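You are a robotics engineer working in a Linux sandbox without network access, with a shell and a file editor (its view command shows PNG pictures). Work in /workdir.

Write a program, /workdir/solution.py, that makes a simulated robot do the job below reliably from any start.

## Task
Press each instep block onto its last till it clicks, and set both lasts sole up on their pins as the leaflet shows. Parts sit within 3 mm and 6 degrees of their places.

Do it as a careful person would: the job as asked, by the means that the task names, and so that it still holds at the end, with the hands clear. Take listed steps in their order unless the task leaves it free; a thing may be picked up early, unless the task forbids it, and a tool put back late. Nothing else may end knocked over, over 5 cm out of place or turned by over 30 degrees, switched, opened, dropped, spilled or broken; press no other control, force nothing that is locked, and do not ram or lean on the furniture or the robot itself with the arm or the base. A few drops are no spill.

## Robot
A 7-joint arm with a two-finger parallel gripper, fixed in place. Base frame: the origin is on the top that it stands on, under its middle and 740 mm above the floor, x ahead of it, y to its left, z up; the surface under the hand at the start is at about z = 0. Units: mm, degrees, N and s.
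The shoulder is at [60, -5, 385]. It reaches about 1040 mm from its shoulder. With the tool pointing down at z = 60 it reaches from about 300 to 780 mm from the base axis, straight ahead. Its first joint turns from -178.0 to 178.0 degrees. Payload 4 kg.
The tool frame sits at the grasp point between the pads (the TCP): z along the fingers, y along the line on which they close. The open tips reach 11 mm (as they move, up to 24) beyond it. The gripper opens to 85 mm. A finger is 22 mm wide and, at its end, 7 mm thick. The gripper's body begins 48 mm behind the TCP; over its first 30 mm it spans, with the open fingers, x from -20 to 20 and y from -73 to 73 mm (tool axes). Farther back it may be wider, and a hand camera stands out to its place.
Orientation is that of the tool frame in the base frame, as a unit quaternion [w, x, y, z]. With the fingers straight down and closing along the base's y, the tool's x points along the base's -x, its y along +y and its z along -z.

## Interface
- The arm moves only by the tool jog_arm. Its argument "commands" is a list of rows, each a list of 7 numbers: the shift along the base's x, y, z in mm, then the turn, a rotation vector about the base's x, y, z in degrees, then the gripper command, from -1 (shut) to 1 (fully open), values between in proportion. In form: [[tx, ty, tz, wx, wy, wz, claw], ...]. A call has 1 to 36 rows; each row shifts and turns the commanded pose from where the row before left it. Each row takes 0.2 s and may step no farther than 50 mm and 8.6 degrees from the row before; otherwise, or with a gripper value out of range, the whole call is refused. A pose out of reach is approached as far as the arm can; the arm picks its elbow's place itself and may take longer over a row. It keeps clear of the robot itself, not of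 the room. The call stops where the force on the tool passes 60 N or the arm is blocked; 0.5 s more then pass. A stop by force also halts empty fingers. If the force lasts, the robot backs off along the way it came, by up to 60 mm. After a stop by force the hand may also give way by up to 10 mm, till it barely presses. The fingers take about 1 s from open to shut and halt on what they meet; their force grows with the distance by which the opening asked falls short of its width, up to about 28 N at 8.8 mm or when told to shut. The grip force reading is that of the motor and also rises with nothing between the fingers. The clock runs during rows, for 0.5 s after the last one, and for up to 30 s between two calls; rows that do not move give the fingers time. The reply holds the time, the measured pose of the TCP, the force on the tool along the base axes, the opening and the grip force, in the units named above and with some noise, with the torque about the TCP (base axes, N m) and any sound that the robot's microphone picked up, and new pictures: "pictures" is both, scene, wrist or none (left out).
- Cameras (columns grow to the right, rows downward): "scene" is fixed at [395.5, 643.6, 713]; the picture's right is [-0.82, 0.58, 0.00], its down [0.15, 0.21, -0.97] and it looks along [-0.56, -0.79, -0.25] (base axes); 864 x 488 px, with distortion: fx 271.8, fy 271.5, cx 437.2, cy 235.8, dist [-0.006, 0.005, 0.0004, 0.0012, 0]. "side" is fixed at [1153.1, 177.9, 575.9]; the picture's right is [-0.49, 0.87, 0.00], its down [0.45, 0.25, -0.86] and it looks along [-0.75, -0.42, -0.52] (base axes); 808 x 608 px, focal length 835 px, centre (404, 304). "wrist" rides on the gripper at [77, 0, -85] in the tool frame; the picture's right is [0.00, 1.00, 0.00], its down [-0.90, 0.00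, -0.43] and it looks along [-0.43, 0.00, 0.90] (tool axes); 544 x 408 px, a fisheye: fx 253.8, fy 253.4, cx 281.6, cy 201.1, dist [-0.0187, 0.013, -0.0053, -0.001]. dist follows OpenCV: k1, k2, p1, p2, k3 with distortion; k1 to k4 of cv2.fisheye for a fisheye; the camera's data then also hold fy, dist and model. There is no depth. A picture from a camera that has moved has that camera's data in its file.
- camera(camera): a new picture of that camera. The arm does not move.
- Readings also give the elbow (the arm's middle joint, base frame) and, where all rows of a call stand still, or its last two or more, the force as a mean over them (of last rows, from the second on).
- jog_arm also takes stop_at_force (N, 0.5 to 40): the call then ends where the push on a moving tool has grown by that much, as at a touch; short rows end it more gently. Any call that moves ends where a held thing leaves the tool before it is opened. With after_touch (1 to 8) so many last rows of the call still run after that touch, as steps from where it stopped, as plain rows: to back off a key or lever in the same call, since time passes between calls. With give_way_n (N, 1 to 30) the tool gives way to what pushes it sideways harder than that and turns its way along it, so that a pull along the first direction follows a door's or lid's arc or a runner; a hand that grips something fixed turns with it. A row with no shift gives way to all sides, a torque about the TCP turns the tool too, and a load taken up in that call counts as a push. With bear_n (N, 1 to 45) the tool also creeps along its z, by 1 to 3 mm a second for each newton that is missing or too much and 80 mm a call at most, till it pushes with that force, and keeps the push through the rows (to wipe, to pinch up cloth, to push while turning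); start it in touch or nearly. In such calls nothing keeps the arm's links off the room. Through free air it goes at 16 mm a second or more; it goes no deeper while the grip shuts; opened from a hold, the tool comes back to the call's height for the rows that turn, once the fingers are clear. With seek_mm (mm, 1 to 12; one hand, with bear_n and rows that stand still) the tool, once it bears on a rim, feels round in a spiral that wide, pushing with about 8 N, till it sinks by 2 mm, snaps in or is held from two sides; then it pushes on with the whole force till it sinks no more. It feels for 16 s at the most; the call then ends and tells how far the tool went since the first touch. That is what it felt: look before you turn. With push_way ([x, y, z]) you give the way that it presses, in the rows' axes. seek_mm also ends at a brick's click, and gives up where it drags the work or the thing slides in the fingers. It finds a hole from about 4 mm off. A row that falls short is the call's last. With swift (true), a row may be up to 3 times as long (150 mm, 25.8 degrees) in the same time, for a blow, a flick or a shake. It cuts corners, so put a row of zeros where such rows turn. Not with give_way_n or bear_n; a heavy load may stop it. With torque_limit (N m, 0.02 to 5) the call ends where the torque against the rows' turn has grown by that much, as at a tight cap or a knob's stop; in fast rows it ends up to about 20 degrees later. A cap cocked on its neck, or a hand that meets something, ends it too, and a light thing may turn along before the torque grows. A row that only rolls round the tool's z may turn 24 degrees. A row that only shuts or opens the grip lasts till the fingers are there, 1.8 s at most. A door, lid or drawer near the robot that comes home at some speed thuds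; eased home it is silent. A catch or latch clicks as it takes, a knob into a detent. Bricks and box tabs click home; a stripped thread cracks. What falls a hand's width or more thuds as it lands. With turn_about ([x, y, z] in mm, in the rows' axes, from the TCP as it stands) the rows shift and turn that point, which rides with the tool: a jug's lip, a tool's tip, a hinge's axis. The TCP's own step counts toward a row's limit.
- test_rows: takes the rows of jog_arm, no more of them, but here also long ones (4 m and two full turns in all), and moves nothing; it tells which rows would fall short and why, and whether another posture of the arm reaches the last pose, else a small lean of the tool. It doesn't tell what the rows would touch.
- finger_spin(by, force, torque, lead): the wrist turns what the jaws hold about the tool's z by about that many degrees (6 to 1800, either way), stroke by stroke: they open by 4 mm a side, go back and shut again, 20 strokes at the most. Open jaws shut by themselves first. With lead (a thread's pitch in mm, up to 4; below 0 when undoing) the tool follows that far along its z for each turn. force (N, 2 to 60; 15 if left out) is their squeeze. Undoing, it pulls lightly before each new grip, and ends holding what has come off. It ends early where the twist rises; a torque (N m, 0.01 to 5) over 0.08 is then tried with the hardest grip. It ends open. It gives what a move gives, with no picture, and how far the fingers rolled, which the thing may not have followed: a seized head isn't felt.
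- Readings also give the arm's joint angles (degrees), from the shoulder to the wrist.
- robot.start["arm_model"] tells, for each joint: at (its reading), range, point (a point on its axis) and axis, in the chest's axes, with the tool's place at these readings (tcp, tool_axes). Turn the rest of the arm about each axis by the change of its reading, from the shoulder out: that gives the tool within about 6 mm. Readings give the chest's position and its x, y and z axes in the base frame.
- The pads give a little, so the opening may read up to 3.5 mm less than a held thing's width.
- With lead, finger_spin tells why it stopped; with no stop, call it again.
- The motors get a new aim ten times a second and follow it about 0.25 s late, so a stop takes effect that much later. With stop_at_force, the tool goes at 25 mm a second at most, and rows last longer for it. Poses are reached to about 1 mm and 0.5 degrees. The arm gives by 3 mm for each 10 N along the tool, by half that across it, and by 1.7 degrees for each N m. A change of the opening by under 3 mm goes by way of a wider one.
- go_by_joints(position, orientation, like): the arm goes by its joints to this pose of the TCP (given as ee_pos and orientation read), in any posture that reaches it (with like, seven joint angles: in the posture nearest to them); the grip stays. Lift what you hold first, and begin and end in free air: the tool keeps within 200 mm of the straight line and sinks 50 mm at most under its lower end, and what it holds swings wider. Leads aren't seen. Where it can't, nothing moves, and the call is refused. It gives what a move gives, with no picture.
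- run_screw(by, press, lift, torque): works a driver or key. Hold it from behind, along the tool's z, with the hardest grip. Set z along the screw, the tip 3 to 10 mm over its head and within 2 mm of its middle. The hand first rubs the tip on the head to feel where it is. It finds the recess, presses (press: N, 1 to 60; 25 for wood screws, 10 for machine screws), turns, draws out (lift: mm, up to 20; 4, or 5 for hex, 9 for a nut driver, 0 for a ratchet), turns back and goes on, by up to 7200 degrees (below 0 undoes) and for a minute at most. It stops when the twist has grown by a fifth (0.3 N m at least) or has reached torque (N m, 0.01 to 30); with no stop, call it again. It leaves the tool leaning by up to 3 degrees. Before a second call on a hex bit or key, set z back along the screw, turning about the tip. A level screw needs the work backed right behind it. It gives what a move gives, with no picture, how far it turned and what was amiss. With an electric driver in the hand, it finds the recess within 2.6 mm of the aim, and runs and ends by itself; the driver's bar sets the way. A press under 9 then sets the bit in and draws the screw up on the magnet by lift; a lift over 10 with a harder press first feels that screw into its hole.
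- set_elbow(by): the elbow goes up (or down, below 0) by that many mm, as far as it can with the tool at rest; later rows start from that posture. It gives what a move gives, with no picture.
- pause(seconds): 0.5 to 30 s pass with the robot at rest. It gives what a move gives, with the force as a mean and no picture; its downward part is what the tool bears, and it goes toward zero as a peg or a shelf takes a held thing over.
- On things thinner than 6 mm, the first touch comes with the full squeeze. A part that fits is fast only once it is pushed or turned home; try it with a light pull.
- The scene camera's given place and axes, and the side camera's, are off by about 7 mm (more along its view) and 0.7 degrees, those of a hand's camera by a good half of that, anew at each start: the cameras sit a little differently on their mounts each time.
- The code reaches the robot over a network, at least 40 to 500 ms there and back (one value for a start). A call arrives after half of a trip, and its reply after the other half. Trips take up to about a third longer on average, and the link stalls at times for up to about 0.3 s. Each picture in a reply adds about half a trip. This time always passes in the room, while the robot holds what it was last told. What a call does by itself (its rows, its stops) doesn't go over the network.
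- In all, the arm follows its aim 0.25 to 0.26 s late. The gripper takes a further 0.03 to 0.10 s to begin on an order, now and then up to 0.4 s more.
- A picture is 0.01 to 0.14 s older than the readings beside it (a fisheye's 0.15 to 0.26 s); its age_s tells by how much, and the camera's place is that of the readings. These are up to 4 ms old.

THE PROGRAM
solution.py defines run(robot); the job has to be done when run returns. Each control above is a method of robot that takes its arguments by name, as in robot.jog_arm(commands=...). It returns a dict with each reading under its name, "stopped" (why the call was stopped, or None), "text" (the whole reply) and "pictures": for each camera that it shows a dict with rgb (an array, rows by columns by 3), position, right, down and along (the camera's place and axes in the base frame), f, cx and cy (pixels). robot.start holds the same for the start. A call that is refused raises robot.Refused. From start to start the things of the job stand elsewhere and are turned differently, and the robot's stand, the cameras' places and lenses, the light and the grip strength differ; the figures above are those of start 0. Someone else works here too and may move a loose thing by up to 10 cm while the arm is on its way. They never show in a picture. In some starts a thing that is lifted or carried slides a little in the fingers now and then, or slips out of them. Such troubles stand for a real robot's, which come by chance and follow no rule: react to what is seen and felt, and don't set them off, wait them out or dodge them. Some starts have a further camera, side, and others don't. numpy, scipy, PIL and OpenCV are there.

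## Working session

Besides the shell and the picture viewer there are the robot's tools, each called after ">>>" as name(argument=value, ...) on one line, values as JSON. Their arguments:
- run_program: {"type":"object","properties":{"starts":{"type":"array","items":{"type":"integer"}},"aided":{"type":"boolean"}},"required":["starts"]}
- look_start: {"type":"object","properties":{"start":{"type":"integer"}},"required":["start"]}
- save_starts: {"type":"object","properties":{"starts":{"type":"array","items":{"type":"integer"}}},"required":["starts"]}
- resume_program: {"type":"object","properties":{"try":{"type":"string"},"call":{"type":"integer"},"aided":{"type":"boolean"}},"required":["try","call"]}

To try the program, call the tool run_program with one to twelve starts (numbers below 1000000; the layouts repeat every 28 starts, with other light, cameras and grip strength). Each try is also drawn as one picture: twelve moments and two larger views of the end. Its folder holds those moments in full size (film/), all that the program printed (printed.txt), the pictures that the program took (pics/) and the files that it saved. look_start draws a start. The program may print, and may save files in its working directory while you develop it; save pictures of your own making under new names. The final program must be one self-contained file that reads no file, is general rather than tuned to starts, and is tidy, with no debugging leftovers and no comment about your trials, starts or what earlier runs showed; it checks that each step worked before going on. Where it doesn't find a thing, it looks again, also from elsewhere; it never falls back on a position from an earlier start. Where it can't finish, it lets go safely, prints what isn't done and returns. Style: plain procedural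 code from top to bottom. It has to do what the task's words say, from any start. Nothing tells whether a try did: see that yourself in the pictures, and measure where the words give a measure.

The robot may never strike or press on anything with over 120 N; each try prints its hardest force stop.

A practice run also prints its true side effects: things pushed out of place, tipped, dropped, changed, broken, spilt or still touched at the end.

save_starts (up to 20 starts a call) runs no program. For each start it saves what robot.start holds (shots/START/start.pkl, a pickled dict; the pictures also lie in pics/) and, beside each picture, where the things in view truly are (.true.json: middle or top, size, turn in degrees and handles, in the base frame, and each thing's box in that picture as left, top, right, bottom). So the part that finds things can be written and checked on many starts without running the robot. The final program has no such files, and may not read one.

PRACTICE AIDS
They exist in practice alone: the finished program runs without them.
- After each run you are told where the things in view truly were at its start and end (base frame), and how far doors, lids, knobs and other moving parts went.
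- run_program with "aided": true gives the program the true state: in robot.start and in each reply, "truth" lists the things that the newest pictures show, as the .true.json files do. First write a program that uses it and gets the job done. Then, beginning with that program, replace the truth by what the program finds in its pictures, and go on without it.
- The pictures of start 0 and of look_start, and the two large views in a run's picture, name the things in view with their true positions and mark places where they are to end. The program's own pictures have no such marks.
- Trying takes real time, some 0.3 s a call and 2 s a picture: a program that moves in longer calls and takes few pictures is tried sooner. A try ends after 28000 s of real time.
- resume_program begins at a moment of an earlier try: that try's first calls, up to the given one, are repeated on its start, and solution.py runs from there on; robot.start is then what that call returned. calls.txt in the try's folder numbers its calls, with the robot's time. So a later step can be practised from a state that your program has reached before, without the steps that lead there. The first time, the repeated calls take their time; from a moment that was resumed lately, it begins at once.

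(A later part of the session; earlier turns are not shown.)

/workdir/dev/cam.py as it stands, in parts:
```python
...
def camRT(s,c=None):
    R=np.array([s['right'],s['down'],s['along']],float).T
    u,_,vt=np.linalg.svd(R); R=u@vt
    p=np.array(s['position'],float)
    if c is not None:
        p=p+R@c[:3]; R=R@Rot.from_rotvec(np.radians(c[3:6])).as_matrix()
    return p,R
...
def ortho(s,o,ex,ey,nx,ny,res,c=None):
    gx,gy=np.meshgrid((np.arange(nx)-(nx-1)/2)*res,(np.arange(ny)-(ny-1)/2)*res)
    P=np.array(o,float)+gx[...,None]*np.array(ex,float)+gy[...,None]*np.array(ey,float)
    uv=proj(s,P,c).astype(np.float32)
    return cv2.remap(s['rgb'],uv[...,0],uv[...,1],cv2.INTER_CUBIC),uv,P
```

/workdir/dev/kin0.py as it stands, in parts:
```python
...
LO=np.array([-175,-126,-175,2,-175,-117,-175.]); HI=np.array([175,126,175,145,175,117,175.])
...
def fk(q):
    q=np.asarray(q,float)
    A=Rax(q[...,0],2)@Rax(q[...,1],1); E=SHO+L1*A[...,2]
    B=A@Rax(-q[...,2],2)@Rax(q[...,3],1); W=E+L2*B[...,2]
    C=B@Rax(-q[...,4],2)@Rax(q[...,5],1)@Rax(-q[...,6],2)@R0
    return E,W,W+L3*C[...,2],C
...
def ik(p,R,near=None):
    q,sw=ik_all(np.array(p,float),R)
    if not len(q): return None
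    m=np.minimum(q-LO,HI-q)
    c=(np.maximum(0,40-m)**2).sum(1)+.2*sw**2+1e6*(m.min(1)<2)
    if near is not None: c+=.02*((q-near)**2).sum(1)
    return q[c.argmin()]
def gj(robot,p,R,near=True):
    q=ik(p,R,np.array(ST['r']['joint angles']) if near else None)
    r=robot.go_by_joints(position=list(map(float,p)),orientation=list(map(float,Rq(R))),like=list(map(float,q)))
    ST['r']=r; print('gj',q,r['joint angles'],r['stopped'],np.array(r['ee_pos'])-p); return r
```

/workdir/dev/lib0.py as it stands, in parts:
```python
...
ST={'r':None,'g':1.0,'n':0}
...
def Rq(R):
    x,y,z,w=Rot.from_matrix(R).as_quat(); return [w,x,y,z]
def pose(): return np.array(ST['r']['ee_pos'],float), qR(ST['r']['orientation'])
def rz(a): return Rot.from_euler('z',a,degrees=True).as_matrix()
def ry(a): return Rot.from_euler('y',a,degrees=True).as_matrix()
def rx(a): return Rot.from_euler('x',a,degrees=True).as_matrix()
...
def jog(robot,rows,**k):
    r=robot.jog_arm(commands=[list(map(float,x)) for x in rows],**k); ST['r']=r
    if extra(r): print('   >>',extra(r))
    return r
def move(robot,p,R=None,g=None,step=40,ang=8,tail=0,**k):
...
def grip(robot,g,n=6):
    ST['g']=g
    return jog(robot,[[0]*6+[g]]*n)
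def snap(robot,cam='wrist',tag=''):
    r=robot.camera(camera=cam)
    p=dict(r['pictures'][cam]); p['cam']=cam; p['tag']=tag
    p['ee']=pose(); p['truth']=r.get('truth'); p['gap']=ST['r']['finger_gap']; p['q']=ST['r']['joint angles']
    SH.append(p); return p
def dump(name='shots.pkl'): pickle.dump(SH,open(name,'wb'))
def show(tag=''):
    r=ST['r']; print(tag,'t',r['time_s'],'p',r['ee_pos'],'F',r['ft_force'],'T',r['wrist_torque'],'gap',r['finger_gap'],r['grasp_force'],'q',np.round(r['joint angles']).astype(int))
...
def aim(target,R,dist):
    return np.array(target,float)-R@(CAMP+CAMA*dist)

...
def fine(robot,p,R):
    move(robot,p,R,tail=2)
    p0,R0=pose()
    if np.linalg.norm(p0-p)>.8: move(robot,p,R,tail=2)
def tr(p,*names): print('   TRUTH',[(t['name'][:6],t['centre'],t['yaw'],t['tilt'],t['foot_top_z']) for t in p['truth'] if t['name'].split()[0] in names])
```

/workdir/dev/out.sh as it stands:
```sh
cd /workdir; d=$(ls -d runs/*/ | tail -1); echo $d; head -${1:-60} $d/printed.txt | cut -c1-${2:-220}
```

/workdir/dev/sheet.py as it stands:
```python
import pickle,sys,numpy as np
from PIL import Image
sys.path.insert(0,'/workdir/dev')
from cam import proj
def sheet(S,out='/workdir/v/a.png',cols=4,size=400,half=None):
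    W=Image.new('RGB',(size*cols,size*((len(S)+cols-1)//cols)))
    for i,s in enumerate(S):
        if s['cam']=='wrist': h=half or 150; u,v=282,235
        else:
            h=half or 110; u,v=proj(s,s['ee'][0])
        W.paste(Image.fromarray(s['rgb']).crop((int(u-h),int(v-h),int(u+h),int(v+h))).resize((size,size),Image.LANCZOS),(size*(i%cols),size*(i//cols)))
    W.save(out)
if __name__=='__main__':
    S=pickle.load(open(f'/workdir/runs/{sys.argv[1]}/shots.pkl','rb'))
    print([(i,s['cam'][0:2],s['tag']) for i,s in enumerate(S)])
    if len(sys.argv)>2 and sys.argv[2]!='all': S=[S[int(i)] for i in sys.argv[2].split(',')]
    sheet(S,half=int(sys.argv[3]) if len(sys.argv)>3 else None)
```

>>> resume_program(try="009_start0", call=14, aided=true)

```text
start 0: the program ran to its end; ended at 69 s after 25 calls; force stops 0; side effects: none; picture: runs/010_start0/film.png
truly, at the start (base frame, mm): left last middle [606.0, -241.0, 34.0], turned 42.0 degrees; right last middle [76.0, -513.0, 34.0], turned 45.0 degrees; yellow instep block middle [346.0, -360.0, 16.0], turned -105.0 degrees; blue instep block middle [747.0, -210.0, 16.0], turned -176.0 degrees
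truly, at the end (base frame, mm): left last middle [623.0, 36.0, 27.0], turned 154.0 degrees; right last middle [76.0, -513.0, 34.0], turned 45.0 degrees; yellow instep block middle [613.0, 52.0, 22.0], turned 156.0 degrees; blue instep block middle [747.0, -210.0, 16.0], turned -176.0 degrees
   TRUTH [('left l', [605.0, -242.0, 34.0], 42.0, 0, [0.0, 69.0]), ('yellow', [600.0, -237.0, 53.0], 42.0, 0, [37.0, 69.0])]
gj [ -0.99  50.8   12.9  116.48 -41.95 -21.36   2.27] [-0.6, 50.3, 14.0, 117.1, -38.9, -20.8, -0.5] None [0.01 0.21 0.4 ]
at t 38.8 p [619.1, -257.3, 27.7] F [0.0, 0.3, 0.6] T [-0.03, -0.01, 0.04] gap 85.3 0.1 q [ -8  63  11 104 -36 -22   0]
gripped t 41.6 p [619.1, -257.3, 27.9] F [0.2, 1.5, 0.2] T [-0.07, -0.12, 0.03] gap 56.8 26.5 q [ -8  63  11 104 -36 -22   0]
lifted t 46.2 p [618.3, -257.6, 135.8] F [-0.1, 0.2, -3.2] T [-0.01, 0.01, 0.0] gap 56.1 27.0 q [  0  50  22 108 -40  -9   4]
    mean [0.04, -0.07, -2.99]
   TRUTH [('left l', [605.0, -242.0, 142.0], 43.0, 0, [107.0, 177.0])]
[ 0.   -0.79 -0.62] [560.  -13.   70.5]
gj [31.17 61.78 11.31 83.41 40.22 66.59 39.32] [31.1, 61.5, 11.5, 83.6, 40.1, 66.7, 39.4] None [-0.4 -0.4  0.1]
turned t 54.5 p [559.6, -13.4, 140.5] F [0.2, -0.1, -2.1] T [0.0, 0.01, 0.01] gap 56.1 27.4 q [31 62 11 84 40 67 39]
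    mean [0.08, 0.02, -2.76]
   TRUTH [('left l', [559.0, -7.0, 161.0], -180.0, 90, [70.0, 252.0])]
   >> ["stopped in row 10: the force on the tool changed by as much as was asked; the commanded pose now lies on the row's line, as far along as the tool got"]
down t 60.8 p [560.4, -12.4, 70.3] F [-0.3, 0.0, -3.7] T [-0.02, 0.0, 0.01] gap 56.1 26.4 q [31 70 11 81 41 62 35]
    mean [0.15, 0.0, -3.0]
   TRUTH [('left l', [559.0, -6.0, 91.0], -179.0, 90, [0.0, 182.0])]
open t 65.0 p [560.5, -12.4, 70.3] F [0.0, 0.1, 0.2] T [0.01, 0.0, 0.0] gap 84.7 0.3 q [31 70 11 81 41 62 35]
    mean [0.54, 0.05, 0.18]
   TRUTH [('left l', [574.0, -5.0, 90.0], -180.0, 90, [-6.0, 185.0])]
away t 68.9 p [562.3, 73.9, 139.4] F [0.6, 1.4, -0.3] T [-0.01, 0.01, 0.0] gap 84.7 0.0 q [36 65  8 72 36 77 40]
    mean [0.06, -0.12, -0.04]
   TRUTH [('left l', [623.0, 36.0, 27.0], 154.0, 104, [-18.0, 72.0])]
```

```bash
cd /workdir; python3 dev/sheet.py 010_start0 1,2,3,4,5,6,7,9 170
```

```text
[(0, 'wr', 'joined'), (1, 'si', 'l'), (2, 'wr', 'l'), (3, 'si', 'l'), (4, 'si', 'l'), (5, 'wr', 'l'), (6, 'si', 'l'), (7, 'si', 'l'), (8, 'wr', 'heel'), (9, 'si', 'l')]
```

View /workdir/v/a.png

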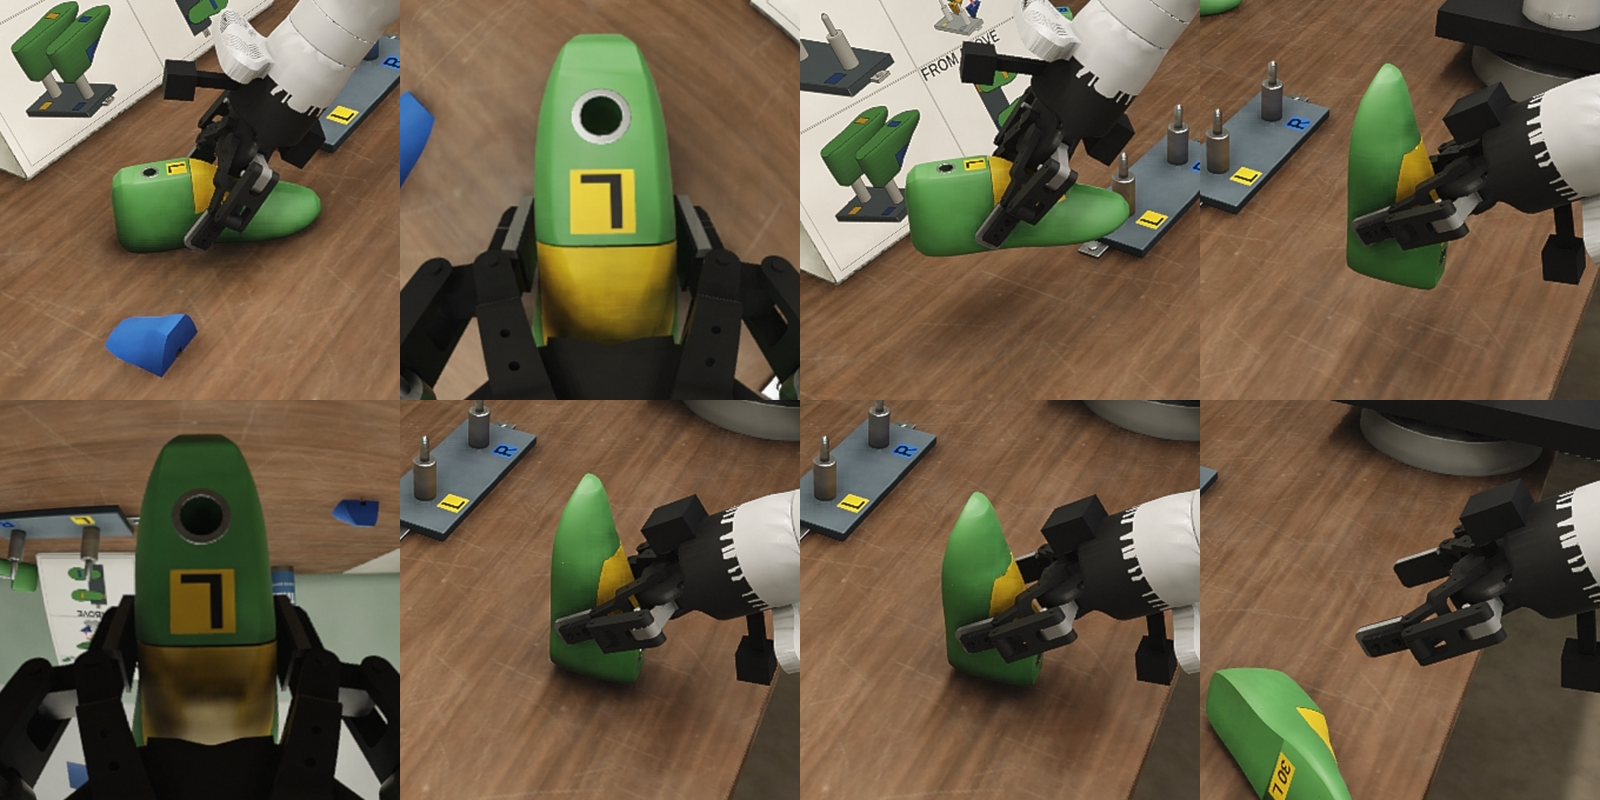

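```bash
cd /workdir
cd dev; cat > t.py <<'EOF'
from cam import *
from PIL import Image
S=[s for s in pickle.load(open('../runs/004_start0/shots.pkl','rb')) if s['tag']=='stand']
c=np.load('c004.npy')
def grid(im,res,z0):
    im=im.copy()
    for v in range(-100,101,10):
        u=int(round((im.shape[1]-1)/2+v/res)); w=int(round((im.shape[0]-1)/2-v/res))
        if 0<=u<im.shape[1]: im[::3,u]=(255,255,0) if v%50 else (255,0,0)
        if 0<=w<im.shape[0]: im[w,::3]=(255,255,0) if v%50 else (255,0,0)
    return im
rows=[]
for z in (12,50,54,58):
    r=[]
    for x in (417,293):
        r.append(grid(np.mean([ortho(s,[x,-255,z],[1,0,0],[0,-1,0],301,301,.25,c)[0] for s in S],0).astype(np.uint8),.25,0))
    rows.append(np.vstack(r))
s=S[0]; print(camRT(s,c)[0])
rows.append(np.vstack([grid(ortho(s,[x,-255.5,50],[1,0,0],[0,0,-1],301,301,.3,c)[0],.3,0) for x in (417,293)]))
Image.fromarray(np.hstack(rows)).save('../v/a.png')
EOF
python3 t.py
```

```text
[ 387.16 -128.76  265.99]
```

View /workdir/v/a.png

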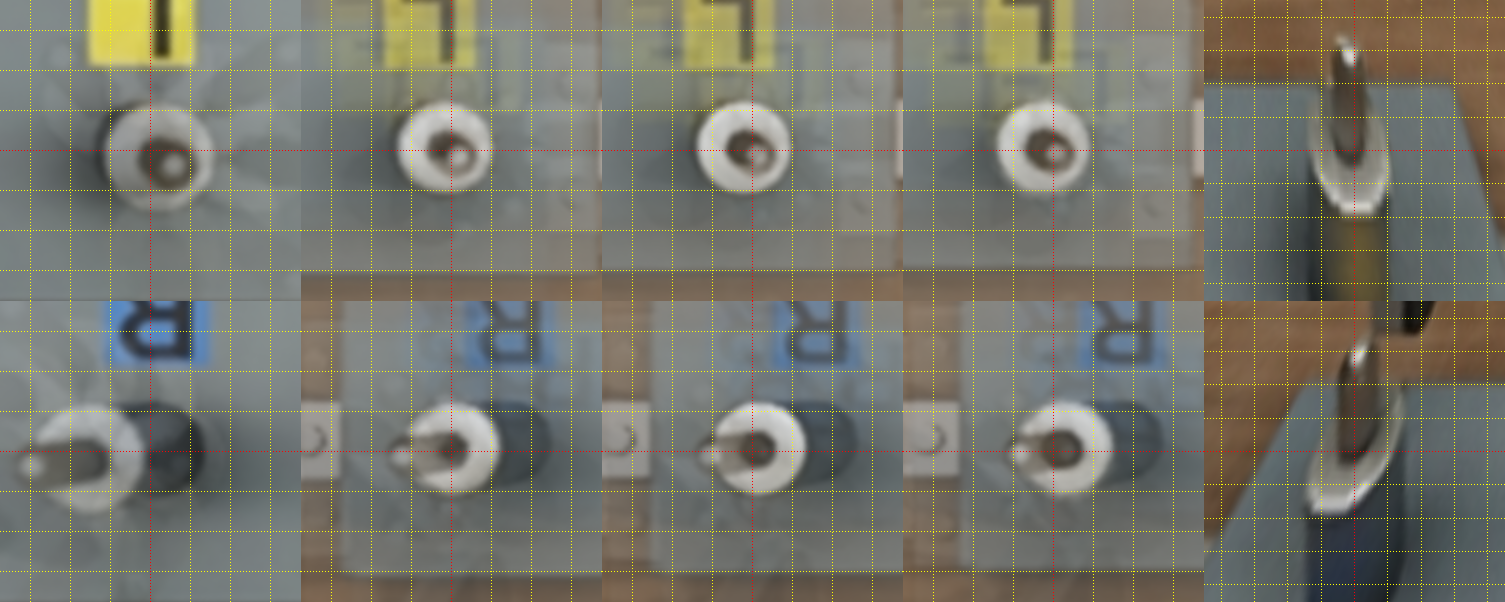

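```bash
cd /workdir; cat >> dev/kin0.py <<'EOF'
def weigh(robot,tag):
    r=robot.pause(seconds=1.); ST['r']=r; show(tag); print('    mean',r.get('mean force'))
def G(theta,camside):
    d=np.array([np.sin(np.radians(theta)),0,-np.cos(np.radians(theta))]); y=np.array([0,camside,0.])
    return np.c_[np.cross(y,d),y,d]
def view(robot,tgt,az,el,dist,tag,up=260):
    best=None
    for side in (1,-1):
        R=rz(az)@G(90-el-25.5*side,side); p=aim(tgt,R,dist)
        q=ik(p,R)
        if q is None: continue
        m=np.minimum(q-LO,HI-q).min(); E,W,_,_=fk(q)
        if m<12 or p[2]<45 or min(W[1],E[1],p[1])<-400 or W[2]<100: continue
        if best is None or m>best[0]: best=(m,p,R)
    if best is None: print('noview',tag,az,el); return
    _,p,R=best
    p0,R0=pose(); move(robot,[p0[0],p0[1],max(p0[2],up)])
    try:
        q=ik(np.array([p[0],p[1],max(p[2],up)]),R)
        ST['r']=robot.go_by_joints(position=[float(p[0]),float(p[1]),float(max(p[2],up))],orientation=list(map(float,Rq(R))),like=list(map(float,q)))
    except Exception as e: print('refused',tag,az,el,str(e)[:150]); return
    move(robot,p,R,tail=2); return snap(robot,'wrist',tag)
EOF
cat > dev/e7.py <<'EOF'
def run(robot):
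    ST['r']=robot.start
    p=snap(robot,'wrist','joined'); tr(p,'left','yellow')
    t=[t for t in p['truth'] if t['name']=='left last'][0]
    L=np.array(t['centre'][:2]+[0]); al=t['yaw']+90
    for az in (-90,-45,0,60): view(robot,[355,-255,45],az,35,260,'stand')
    Ro=rz(al); g=G(0,1); gp=np.array([-32,0,49.])
    R=Ro@g; pg=L+Ro@gp
    move(robot,[*pose()[0][:2],260])
    gj(robot,pg-R[:,2]*150,R); fine(robot,pg,R); show('at'); grip(robot,-1); show('gripped'); snap(robot,'wrist','l')
    move(robot,pg+[0,0,90],R,step=15,tail=2); weigh(robot,'lifted'); tr(snap(robot,'side','l'),'left')
    Rh=rz(90)@rx(-60); H=np.array([600,-90,24.5])
    R=Rh@g; ph=H+Rh@gp
    print(R[:,2],ph)
    gj(robot,ph+[0,0,70],R); weigh(robot,'turned'); tr(snap(robot,'side','l'),'left');snap(robot,'wrist','l')
    move(robot,ph+[0,0,10],R,tail=2)
    jog(robot,[[0,0,-1.5,0,0,0,-1]]*14,stop_at_force=3); weigh(robot,'down'); tr(snap(robot,'side','l'),'left')
    grip(robot,.65); weigh(robot,'open'); tr(snap(robot,'side','l'),'left')
    for i in range(3):
        move(robot,pose()[0]-R[:,2]*20,R,step=5,tail=2); show('out'); tr(snap(robot,'side','l'),'left')
    move(robot,pose()[0]-R[:,2]*30,R,g=1,tail=2); p=snap(robot,'wrist','side'); weigh(robot,'away'); tr(p,'left')
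    dump()
EOF
cat dev/lib0.py dev/kin0.py dev/e7.py > solution.py
```

```text
(no output)
```

>>> resume_program(try="009_start0", call=14, aided=true)

```text
start 0: the program ran to its end; ended at 121 s after 38 calls; force stops 0; side effects: none; picture: runs/011_start0/film.png
truly, at the start (base frame, mm): left last middle [606.0, -241.0, 34.0], turned 42.0 degrees; right last middle [76.0, -513.0, 34.0], turned 45.0 degrees; yellow instep block middle [346.0, -360.0, 16.0], turned -105.0 degrees; blue instep block middle [747.0, -210.0, 16.0], turned -176.0 degrees
truly, at the end (base frame, mm): left last middle [594.0, -99.0, 34.0], turned -20.0 degrees; right last middle [76.0, -513.0, 34.0], turned 45.0 degrees; yellow instep block middle [596.0, -92.0, 53.0], turned -20.0 degrees; blue instep block middle [747.0, -210.0, 16.0], turned -176.0 degrees; last leaflet middle [431.0, -528.0, 133.0], turned 179.0 degrees
0, 69.0]), ('yellow', [600.0, -237.0, 53.0], 42.0, 0, [37.0, 69.0])]
noview stand -45 35
noview stand 60 35
gj [-30.42  53.92 -12.17  60.34  10.69  66.74 -29.08] [-30.4, 54.2, -12.1, 60.1, 10.8, 66.7, -29.0] None [0.09 0.18 0.6 ]
at t 79.6 p [626.2, -265.8, 49.2] F [0.4, 0.3, 0.4] T [0.02, 0.0, -0.01] gap 85.3 0.1 q [-30  66 -10  64  11  51 -29]
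gripped t 82.1 p [626.1, -266.0, 49.2] F [-0.3, -0.2, -0.5] T [0.02, -0.01, -0.05] gap 53.1 27.7 q [-30  66 -10  64  11  51 -29]
lifted t 86.3 p [627.5, -266.7, 140.1] F [-0.7, -0.5, -2.2] T [-0.04, -0.03, 0.01] gap 52.2 25.4 q [-30  58 -10  62  10  60 -29]
    mean [-0.11, 0.02, -2.77]
   TRUTH [('left l', [607.0, -242.0, 118.0], 40.0, 13, [63.0, 172.0])]
[ 0.87 -0.   -0.5 ] [ 557.56 -122.     49.  ]
gj [-36.19  65.47 -10.11 137.8   22.55 -76.37 -70.09] [-38.0, 65.7, -11.9, 137.3, 22.5, -74.7, -68.4] None [ 0.44  0.1  -0.2 ]
turned t 96.7 p [558.0, -122.2, 118.7] F [0.5, 0.3, -3.4] T [-0.04, 0.09, 0.01] gap 52.2 25.0 q [-38  66 -12 137  22 -75 -68]
    mean [0.05, -0.19, -3.11]
   TRUTH [('left l', [578.0, -90.0, 109.0], -4.0, 56, [55.0, 164.0])]
   >> ["stopped in row 5: the force on the tool changed by as much as was asked; the commanded pose now lies on the row's line, as far along as the tool got"]
down t 102.0 p [557.6, -121.4, 55.9] F [0.4, -0.1, -0.8] T [0.02, 0.03, -0.02] gap 52.2 24.9 q [-37  77 -10 132  24 -81 -66]
    mean [0.23, -0.43, -2.08]
   TRUTH [('left l', [577.0, -89.0, 47.0], -4.0, 57, [-7.0, 100.0])]
open t 106.2 p [557.6, -121.3, 55.9] F [0.7, -0.4, -0.2] T [-0.01, 0.0, -0.01] gap 70.8 0.0 q [-37  77 -10 132  24 -81 -66]
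    mean [-0.01, 0.02, 0.02]
   TRUTH [('left l', [594.0, -99.0, 34.0], -20.0, 0, [0.0, 69.0])]
out t 108.4 p [539.9, -121.7, 66.8] F [-0.2, -0.2, -0.7] T [-0.01, -0.01, -0.01] gap 70.8 0.1 q [-39  76  -9 135  26 -83 -65]
   TRUTH [('left l', [594.0, -99.0, 34.0], -20.0, 0, [0.0, 69.0])]
out t 110.5 p [523.0, -121.5, 76.8] F [-0.2, -0.2, -0.3] T [0.03, -0.02, 0.02] gap 70.8 0.1 q [-40  76  -9 139  27 -86 -63]
   TRUTH [('left l', [594.0, -99.0, 34.0], -20.0, 0, [0.0, 69.0])]
out t 112.9 p [505.3, -121.6, 87.0] F [0.2, -0.3, 0.4] T [0.0, 0.02, 0.0] gap 70.8 0.1 q [-42  76  -8 142  29 -88 -62]
   TRUTH [('left l', [594.0, -99.0, 34.0], -20.0, 0, [0.0, 69.0])]
away t 120.7 p [481.2, -122.7, 101.2] F [0.6, -0.8, -0.1] T [-0.01, 0.03, 0.02] gap 85.3 0.1 q [-96 126 -73 145 -11 -68  41]
    mean [-0.2, 0.01, -0.04]
   TRUTH [('left l', [594.0, -99.0, 34.0], -20.0, 0, [0.0, 69.0])]
```

```bash
cd /workdir; cat >> dev/kin0.py <<'EOF'
def path(robot,poses,g=None,step=25,ang=7,tail=2,**k):
    if g is not None: ST['g']=g
    p0,R0=pose(); rows=[]
    for p,R in poses:
        d=np.array(p,float)-p0; w=np.degrees(Rot.from_matrix(R@R0.T).as_rotvec())
        n=int(max(1,np.ceil(np.linalg.norm(d)/step),np.ceil(np.linalg.norm(w)/ang)))
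        rows+=[[*(d/n),*(w/n),ST['g']]]*n; p0,R0=np.array(p,float),R
    rows+=[[0]*6+[ST['g']]]*tail
    for i in range(0,len(rows),36): r=jog(robot,rows[i:i+36],**k)
    return r
def lastpose(p,name='left last'):
    t=[t for t in p['truth'] if t['name']==name][0]
    return np.array(t['centre'][:2]+[0]), t['yaw']+90
EOF
cat > dev/e8.py <<'EOF'
def run(robot):
    ST['r']=robot.start
    p=snap(robot,'wrist','joined'); tr(p,'left','yellow'); L,al=lastpose(p)
    Ro=rz(al); g=G(-27,1); gp=np.array([-20,0,27.])
    R=Ro@g; pg=L+Ro@gp
    gj(robot,pg-R[:,2]*100,R); fine(robot,pg,R); grip(robot,-1); show('gripped'); snap(robot,'wrist','l')
    move(robot,pg+[0,0,110],R,step=15,tail=2); weigh(robot,'lifted'); tr(snap(robot,'side','l'),'left')
    Rh=rz(90)@ry(-90); H=np.array([540,-60,90.5])
    H=H+[0,0,0]; H[1]-=30
    R=Rh@g; ph=H+Rh@gp
    print(R[:,2],ph)
    gj(robot,ph+[0,0,70],R); weigh(robot,'turned'); tr(snap(robot,'side','l'),'left')
    move(robot,ph+[0,0,10],R,tail=2)
    jog(robot,[[0,0,-1.5,0,0,0,-1]]*14,stop_at_force=4); weigh(robot,'down'); tr(snap(robot,'side','l'),'left')
    H=pose()[0]-Rh@gp
    grip(robot,.42); weigh(robot,'open60'); tr(snap(robot,'side','l'),'left')
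    grip(robot,.75); weigh(robot,'open75'); tr(snap(robot,'side','l'),'left')
    for th,X,z in [(-27,25,22),(-50,45,18),(-90,52,15),(-130,45,13),(-153,20,13),(-153,-25,13)]:
        path(robot,[(H+Rh@[X,0,z],Rh@G(th,1))],step=15); show(f'cage {th} {pose()[0]-H-Rh@[X,0,z]}'); tr(snap(robot,'side','l'),'left')
    grip(robot,-1); show('regrip'); tr(snap(robot,'side','l'),'left'); snap(robot,'wrist','l2')
    move(robot,pose()[0]+[0,0,120],step=15,tail=2); weigh(robot,'lifted'); tr(snap(robot,'side','l'),'left')
    dump()
EOF
cat dev/lib0.py dev/kin0.py dev/e8.py > solution.py
```

```text
(no output)
```

>>> resume_program(try="009_start0", call=14, aided=true)

```text
start 0: the program ran to its end; ended at 88 s after 40 calls; force stops 0; side effects: last left is still touched; picture: runs/012_start0/film.png
truly, at the start (base frame, mm): left last middle [606.0, -241.0, 34.0], turned 42.0 degrees; right last middle [76.0, -513.0, 34.0], turned 45.0 degrees; yellow instep block middle [346.0, -360.0, 16.0], turned -105.0 degrees; blue instep block middle [747.0, -210.0, 16.0], turned -176.0 degrees
truly, at the end (base frame, mm): left last middle [543.0, -123.0, 210.0], turned -1.0 degrees; right last middle [76.0, -513.0, 34.0], turned 45.0 degrees; yellow instep block middle [542.0, -141.0, 217.0], turned -1.0 degrees; blue instep block middle [747.0, -210.0, 16.0], turned -176.0 degrees; last leaflet middle [431.0, -528.0, 133.0], turned 179.0 degrees
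asked; the commanded pose now lies on the row's line, as far along as the tool got"]
down t 58.6 p [540.5, -116.5, 70.2] F [-0.5, -0.5, -1.2] T [0.02, -0.02, 0.0] gap 56.8 27.1 q [-45  82 -13  58 -32  87 -36]
    mean [-0.04, -0.03, -2.34]
   TRUTH [('left l', [542.0, -123.0, 91.0], 0.0, 90, [0.0, 182.0])]
open60 t 62.6 p [540.2, -116.2, 70.1] F [-0.1, -0.7, -0.1] T [0.02, -0.03, -0.01] gap 61.2 0.1 q [-45  82 -13  58 -32  86 -36]
    mean [-0.24, 0.05, -0.12]
   TRUTH [('left l', [539.0, -123.0, 91.0], 0.0, 90, [-1.0, 183.0])]
open75 t 66.6 p [540.1, -116.2, 70.1] F [-0.3, -1.0, -0.4] T [-0.02, 0.0, -0.02] gap 75.3 0.3 q [-45  82 -13  58 -32  86 -36]
    mean [-0.39, -0.08, -0.07]
   TRUTH [('left l', [531.0, -123.0, 90.0], 0.0, 90, [-4.0, 185.0])]
cage -27 [-0.7  0.4  0.7] t 68.8 p [539.8, -111.1, 115.9] F [-0.5, 0.7, -0.4] T [0.01, 0.01, 0.02] gap 75.3 0.0 q [-45  77 -13  62 -33  87 -37]
   TRUTH [('left l', [540.0, -122.0, 91.0], -1.0, 90, [0.0, 181.0])]
cage -50 [ 0.6 -0.9 -0.1] t 70.9 p [541.1, -108.4, 135.1] F [-0.1, -0.2, 0.2] T [0.02, 0.01, -0.02] gap 75.3 0.0 q [-37  59  -8  79 -29  68 -41]
   TRUTH [('left l', [540.0, -122.0, 91.0], -1.0, 90, [0.0, 181.0])]
cage -90 [ 0.4  0.7 -0.8] t 73.5 p [540.9, -103.8, 141.4] F [0.5, -0.6, 0.7] T [-0.02, -0.02, 0.03] gap 75.3 0.1 q [ -4  44  12  97 -13  41 -67]
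   TRUTH [('left l', [540.0, -122.0, 91.0], -1.0, 90, [0.0, 181.0])]
cage -130 [ 0.1 -1.2  0.8] t 76.0 p [540.6, -103.7, 136.0] F [0.7, 0.3, -0.7] T [0.01, 0.0, 0.03] gap 75.3 0.0 q [  38   60   44   99    4   38 -102]
   TRUTH [('left l', [540.0, -122.0, 91.0], -1.0, 90, [0.0, 181.0])]
cage -153 [-0.5  0.9 -0.3] t 78.2 p [540.0, -101.6, 109.9] F [0.6, 0.4, -0.1] T [0.01, 0.01, 0.04] gap 75.3 0.1 q [  49   81   52   90    7   48 -118]
   TRUTH [('left l', [540.0, -122.0, 91.0], -1.0, 90, [0.0, 181.0])]
cage -153 [ 0.6  0.7 -0.7] t 80.1 p [541.1, -101.8, 64.5] F [0.8, 0.0, 0.3] T [0.01, 0.02, -0.05] gap 75.3 0.0 q [  48   86   50   87    6   47 -120]
   TRUTH [('left l', [540.0, -122.0, 91.0], -1.0, 90, [0.0, 181.0])]
regrip t 82.7 p [541.2, -101.6, 64.9] F [-0.3, -0.1, 0.3] T [-0.01, 0.01, -0.01] gap 57.2 27.0 q [  48   86   50   87    6   47 -120]
   TRUTH [('left l', [542.0, -122.0, 91.0], -1.0, 90, [-1.0, 182.0])]
lifted t 87.6 p [541.7, -102.0, 184.4] F [0.3, -0.3, -2.4] T [0.02, -0.01, -0.02] gap 57.2 27.8 q [  51   72   56   93   10   50 -113]
    mean [0.22, -0.14, -2.81]
   TRUTH [('left l', [543.0, -123.0, 210.0], -1.0, 90, [119.0, 302.0])]
```

```bash
cd /workdir; sh dev/out.sh 18 170; python3 dev/sheet.py 012_start0 4,6,7,8,9,10,11,14 170
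```

```text
runs/012_start0/
   TRUTH [('left l', [605.0, -242.0, 34.0], 42.0, 0, [0.0, 69.0]), ('yellow', [600.0, -237.0, 53.0], 42.0, 0, [37.0, 69.0])]
gj [ -1.93  48.72  20.14 106.1    3.53   4.46 -38.93] [-2.7, 47.9, 19.4, 106.5, 6.3, 4.8, -40.9] None [-0.2  -0.28  0.2 ]
gripped t 40.0 p [618.9, -257.5, 28.2] F [0.6, 1.0, -0.9] T [0.05, 0.1, -0.05] gap 56.8 27.0 q [ -7  61  17  97   5   1 -40]
lifted t 44.6 p [617.3, -258.3, 136.4] F [0.1, -0.1, -3.7] T [0.01, -0.01, 0.01] gap 56.8 27.4 q [ -8  48  17  98   6  12 -37]
    mean [-0.12, 0.13, -3.0]
   TRUTH [('left l', [604.0, -242.0, 143.0], 42.0, 0, [108.0, 177.0])]
[ 0.    0.89 -0.45] [ 540.  -117.    70.5]
gj [-46.19  73.92 -15.41  63.12 -31.76  88.17 -39.56] [-45.6, 74.0, -13.8, 62.9, -32.8, 88.6, -38.6] None [-0.5 -0.4  0.4]
turned t 52.5 p [539.5, -117.4, 140.7] F [0.9, 0.4, -3.2] T [0.01, 0.01, -0.01] gap 56.8 28.1 q [-46  74 -14  63 -33  89 -39]
    mean [0.02, 0.11, -2.81]
   TRUTH [('left l', [541.0, -123.0, 161.0], 0.0, 90, [70.0, 253.0])]
   >> ["stopped in row 10: the force on the tool changed by as much as was asked; the commanded pose now lies on the row's line, as far along as the tool got"]
down t 58.6 p [540.5, -116.5, 70.2] F [-0.5, -0.5, -1.2] T [0.02, -0.02, 0.0] gap 56.8 27.1 q [-45  82 -13  58 -32  87 -36]
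    mean [-0.04, -0.03, -2.34]
   TRUTH [('left l', [542.0, -123.0, 91.0], 0.0, 90, [0.0, 182.0])]
open60 t 62.6 p [540.2, -116.2, 70.1] F [-0.1, -0.7, -0.1] T [0.02, -0.03, -0.01] gap 61.2 0.1 q [-45  82 -13  58 -32  86 -36]
    mean [-0.24, 0.05, -0.12]
   TRUTH [('left l', [539.0, -123.0, 91.0], 0.0, 90, [-1.0, 183.0])]
[(0, 'wr', 'joined'), (1, 'wr', 'l'), (2, 'si', 'l'), (3, 'si', 'l'), (4, 'si', 'l'), (5, 'si', 'l'), (6, 'si', 'l'), (7, 'si', 'l'), (8, 'si', 'l'), (9, 'si', 'l'), (10, 'si', 'l'), (11, 'si', 'l'), (12, 'si', 'l'), (13, 'si', 'l'), (14, 'wr', 'l2'), (15, 'si', 'l')]
```

View /workdir/v/a.png

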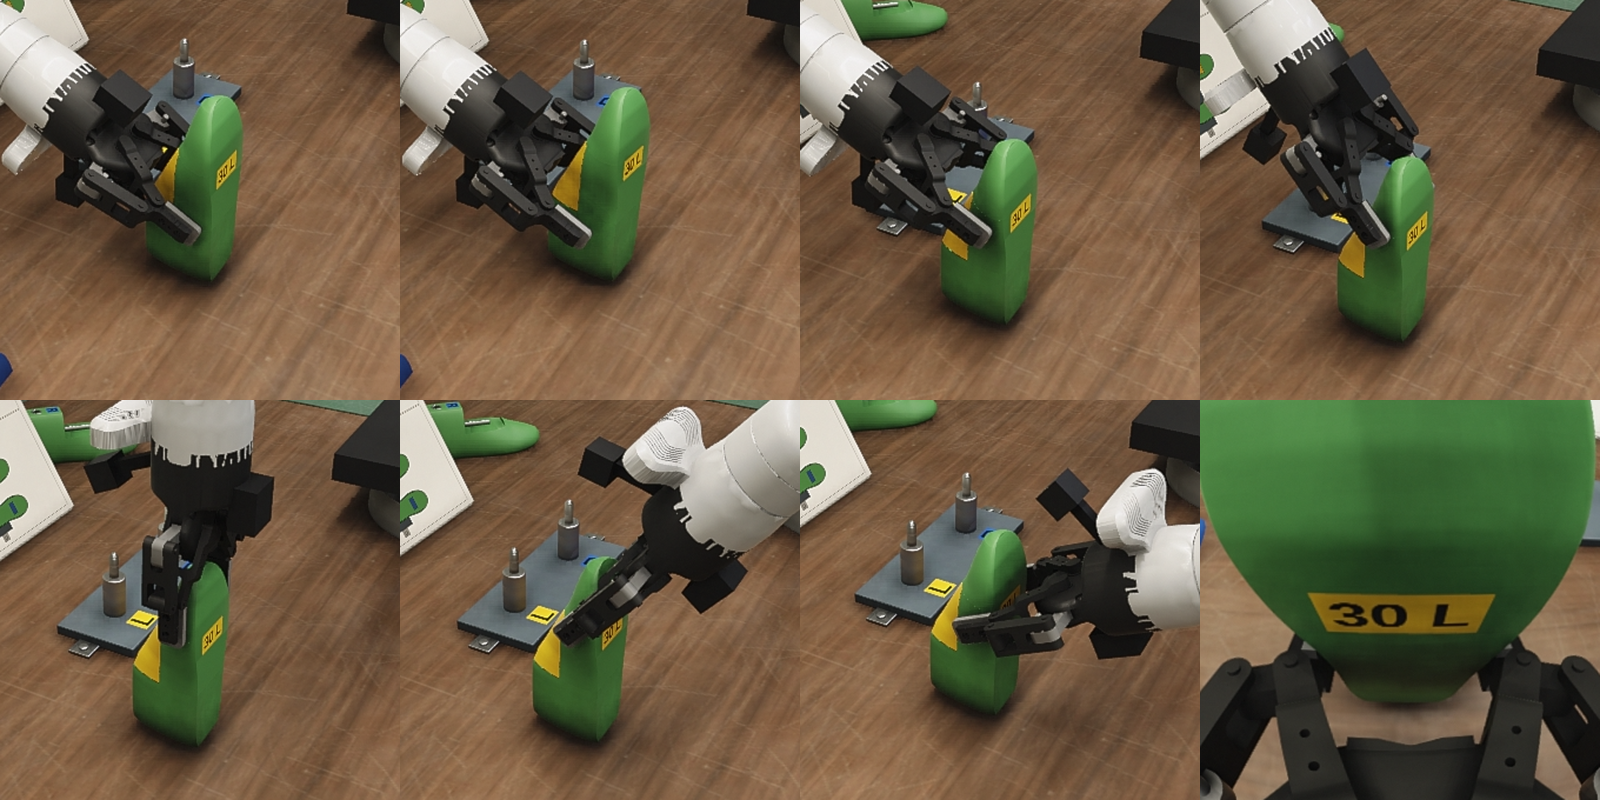

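```bash
cd /workdir; tail -2 runs/012_start0/calls.txt; cat > dev/e9.py <<'EOF'
def run(robot):
    ST['r']=robot.start; ST['g']=-1
    tr(snap(robot,'side','l'),'left'); show()
    g=G(-153,1); gp=np.array([-25.6,1.,13.5]); hole=np.array([-55.7,-.6,69])
    Rp=rz(-90)@rx(180); pin=np.array([415,-255,53.])
    R=Rp@g; p=pin+Rp@(gp-hole)
    gj(robot,p+[0,0,90],R); weigh(robot,'over'); tr(snap(robot,'side','l'),'left'); snap(robot,'wrist','over')
    fine(robot,p+[0,0,38],R); show(f'{p}'); tr(snap(robot,'side','l'),'left')
    jog(robot,[[0,0,-2,0,0,0,-1]]*24,stop_at_force=3); weigh(robot,'down'); tr(snap(robot,'side','l'),'left')
    for i in range(2):
        jog(robot,[[0,0,-1.5,0,0,0,-1]]*3); show('more');  tr(snap(robot,'side','l'),'left')
    grip(robot,1); show('open');  tr(snap(robot,'side','l'),'left')
    move(robot,pose()[0]-R[:,2]*110,R,tail=2); tr(snap(robot,'wrist','pin'),'left','yellow')
    for az,el in ((-90,85),(-90,30),(-45,40),(-20,25),(-130,25),(-160,50),(0,60)): view(robot,[415,-310,90],az,el,230,'pin',up=230)
    for az,el in ((0,15),(-45,20),(45,20),(-90,20),(90,25),(0,40)): view(robot,[747,-210,16],az,el,170,'blue',up=230)
    dump()
EOF
cat dev/lib0.py dev/kin0.py dev/e9.py > solution.py
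```

```text
53 87.6 s pause
54 87.8 s camera
```

>>> resume_program(try="012_start0", call=53, aided=true)

```text
start 0: the program ran to its end; ended at 232 s after 61 calls; force stops 0; side effects: none; picture: runs/013_start0/film.png
truly, at the start (base frame, mm): left last middle [606.0, -241.0, 34.0], turned 42.0 degrees; right last middle [76.0, -513.0, 34.0], turned 45.0 degrees; yellow instep block middle [346.0, -360.0, 16.0], turned -105.0 degrees; blue instep block middle [747.0, -210.0, 16.0], turned -176.0 degrees
truly, at the end (base frame, mm): left last middle [364.0, -371.0, 27.0], turned 61.0 degrees; right last middle [76.0, -513.0, 34.0], turned 45.0 degrees; yellow instep block middle [380.0, -362.0, 22.0], turned 62.0 degrees; blue instep block middle [747.0, -210.0, 16.0], turned -176.0 degrees; sealed talc tin middle [755.0, -595.0, 60.0], turned -168.0 degrees; last leaflet middle [431.0, -537.0, 133.0], turned 179.0 degrees
   TRUTH [('left l', [542.0, -122.0, 210.0], -1.0, 90, [119.0, 302.0])]
 t 87.1 p [541.1, -101.6, 184.7] F [-0.1, 0.0, -1.7] T [0.03, 0.01, 0.01] gap 57.2 27.5 q [  51   72   55   94   10   50 -113]
gj [-46.52  47.27   6.73  81.7  -21.97  74.63 -27.67] [-46.2, 46.9, 7.4, 82.1, -22.3, 74.5, -27.5] None [ 0.3 -0.3  0.1]
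over t 95.6 p [413.7, -285.3, 198.4] F [0.3, -0.2, -2.6] T [0.04, -0.04, -0.01] gap 57.2 27.2 q [-46  47   7  82 -22  74 -27]
    mean [0.26, 0.07, -2.99]
   TRUTH [('left l', [415.0, -309.0, 177.0], 0.0, 176, [137.0, 218.0])]
[ 413.4 -285.1  108.5] t 98.9 p [413.0, -284.8, 147.0] F [0.1, -0.3, -2.7] T [0.04, 0.02, -0.02] gap 57.2 27.2 q [-46  52   7  84 -23  68 -25]
   TRUTH [('left l', [414.0, -309.0, 126.0], 0.0, 176, [86.0, 166.0])]
   >> ["stopped in row 9: the force on the tool changed by as much as was asked; the commanded pose now lies on the row's line, as far along as the tool got"]
down t 103.3 p [413.0, -284.9, 134.4] F [0.0, -0.1, -3.1] T [0.02, 0.02, -0.01] gap 57.2 27.8 q [-47  53   7  84 -24  67 -25]
    mean [0.04, -0.03, -3.16]
   TRUTH [('left l', [414.0, -309.0, 113.0], 0.0, 176, [72.0, 155.0])]
more t 104.9 p [413.0, -286.5, 132.6] F [-0.2, -2.9, 3.1] T [0.08, 0.01, 0.01] gap 56.8 26.7 q [-47  53   7  84 -24  67 -24]
   TRUTH [('left l', [414.0, -310.0, 111.0], 0.0, 174, [68.0, 155.0])]
more t 106.4 p [413.4, -288.1, 128.3] F [0.1, -3.4, 4.7] T [0.06, -0.04, -0.01] gap 56.8 27.3 q [-47  54   7  84 -24  67 -24]
   TRUTH [('left l', [414.0, -308.0, 106.0], 0.0, 168, [53.0, 159.0])]
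open t 109.4 p [413.2, -287.7, 128.4] F [-0.1, 0.8, 0.3] T [0.01, 0.01, 0.03] gap 85.4 0.1 q [-47  54   7  84 -24  67 -24]
   TRUTH [('left l', [364.0, -371.0, 27.0], 61.0, 104, [-18.0, 72.0])]
   TRUTH [('left l', [364.0, -371.0, 27.0], 61.0, 104, [-18.0, 72.0]), ('yellow', [380.0, -362.0, 22.0], 62.0, 104, [-7.0, 52.0])]
noview pin -45 40
refused pin -20 25 it found no way there; nothing moved
noview blue 90 25
```

```bash
cd /workdir; sh dev/out.sh 12 170; python3 dev/sheet.py 013_start0 all 170
```

```text
runs/013_start0/
   TRUTH [('left l', [542.0, -122.0, 210.0], -1.0, 90, [119.0, 302.0])]
 t 87.1 p [541.1, -101.6, 184.7] F [-0.1, 0.0, -1.7] T [0.03, 0.01, 0.01] gap 57.2 27.5 q [  51   72   55   94   10   50 -113]
gj [-46.52  47.27   6.73  81.7  -21.97  74.63 -27.67] [-46.2, 46.9, 7.4, 82.1, -22.3, 74.5, -27.5] None [ 0.3 -0.3  0.1]
over t 95.6 p [413.7, -285.3, 198.4] F [0.3, -0.2, -2.6] T [0.04, -0.04, -0.01] gap 57.2 27.2 q [-46  47   7  82 -22  74 -27]
    mean [0.26, 0.07, -2.99]
   TRUTH [('left l', [415.0, -309.0, 177.0], 0.0, 176, [137.0, 218.0])]
[ 413.4 -285.1  108.5] t 98.9 p [413.0, -284.8, 147.0] F [0.1, -0.3, -2.7] T [0.04, 0.02, -0.02] gap 57.2 27.2 q [-46  52   7  84 -23  68 -25]
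   TRUTH [('left l', [414.0, -309.0, 126.0], 0.0, 176, [86.0, 166.0])]
   >> ["stopped in row 9: the force on the tool changed by as much as was asked; the commanded pose now lies on the row's line, as far along as the tool got"]
down t 103.3 p [413.0, -284.9, 134.4] F [0.0, -0.1, -3.1] T [0.02, 0.02, -0.01] gap 57.2 27.8 q [-47  53   7  84 -24  67 -25]
    mean [0.04, -0.03, -3.16]
   TRUTH [('left l', [414.0, -309.0, 113.0], 0.0, 176, [72.0, 155.0])]
[(0, 'si', 'l'), (1, 'si', 'l'), (2, 'wr', 'over'), (3, 'si', 'l'), (4, 'si', 'l'), (5, 'si', 'l'), (6, 'si', 'l'), (7, 'si', 'l'), (8, 'wr', 'pin'), (9, 'wr', 'pin'), (10, 'wr', 'pin'), (11, 'wr', 'pin'), (12, 'wr', 'pin'), (13, 'wr', 'pin'), (14, 'wr', 'blue'), (15, 'wr', 'blue'), (16, 'wr', 'blue'), (17, 'wr', 'blue'), (18, 'wr', 'blue')]
```

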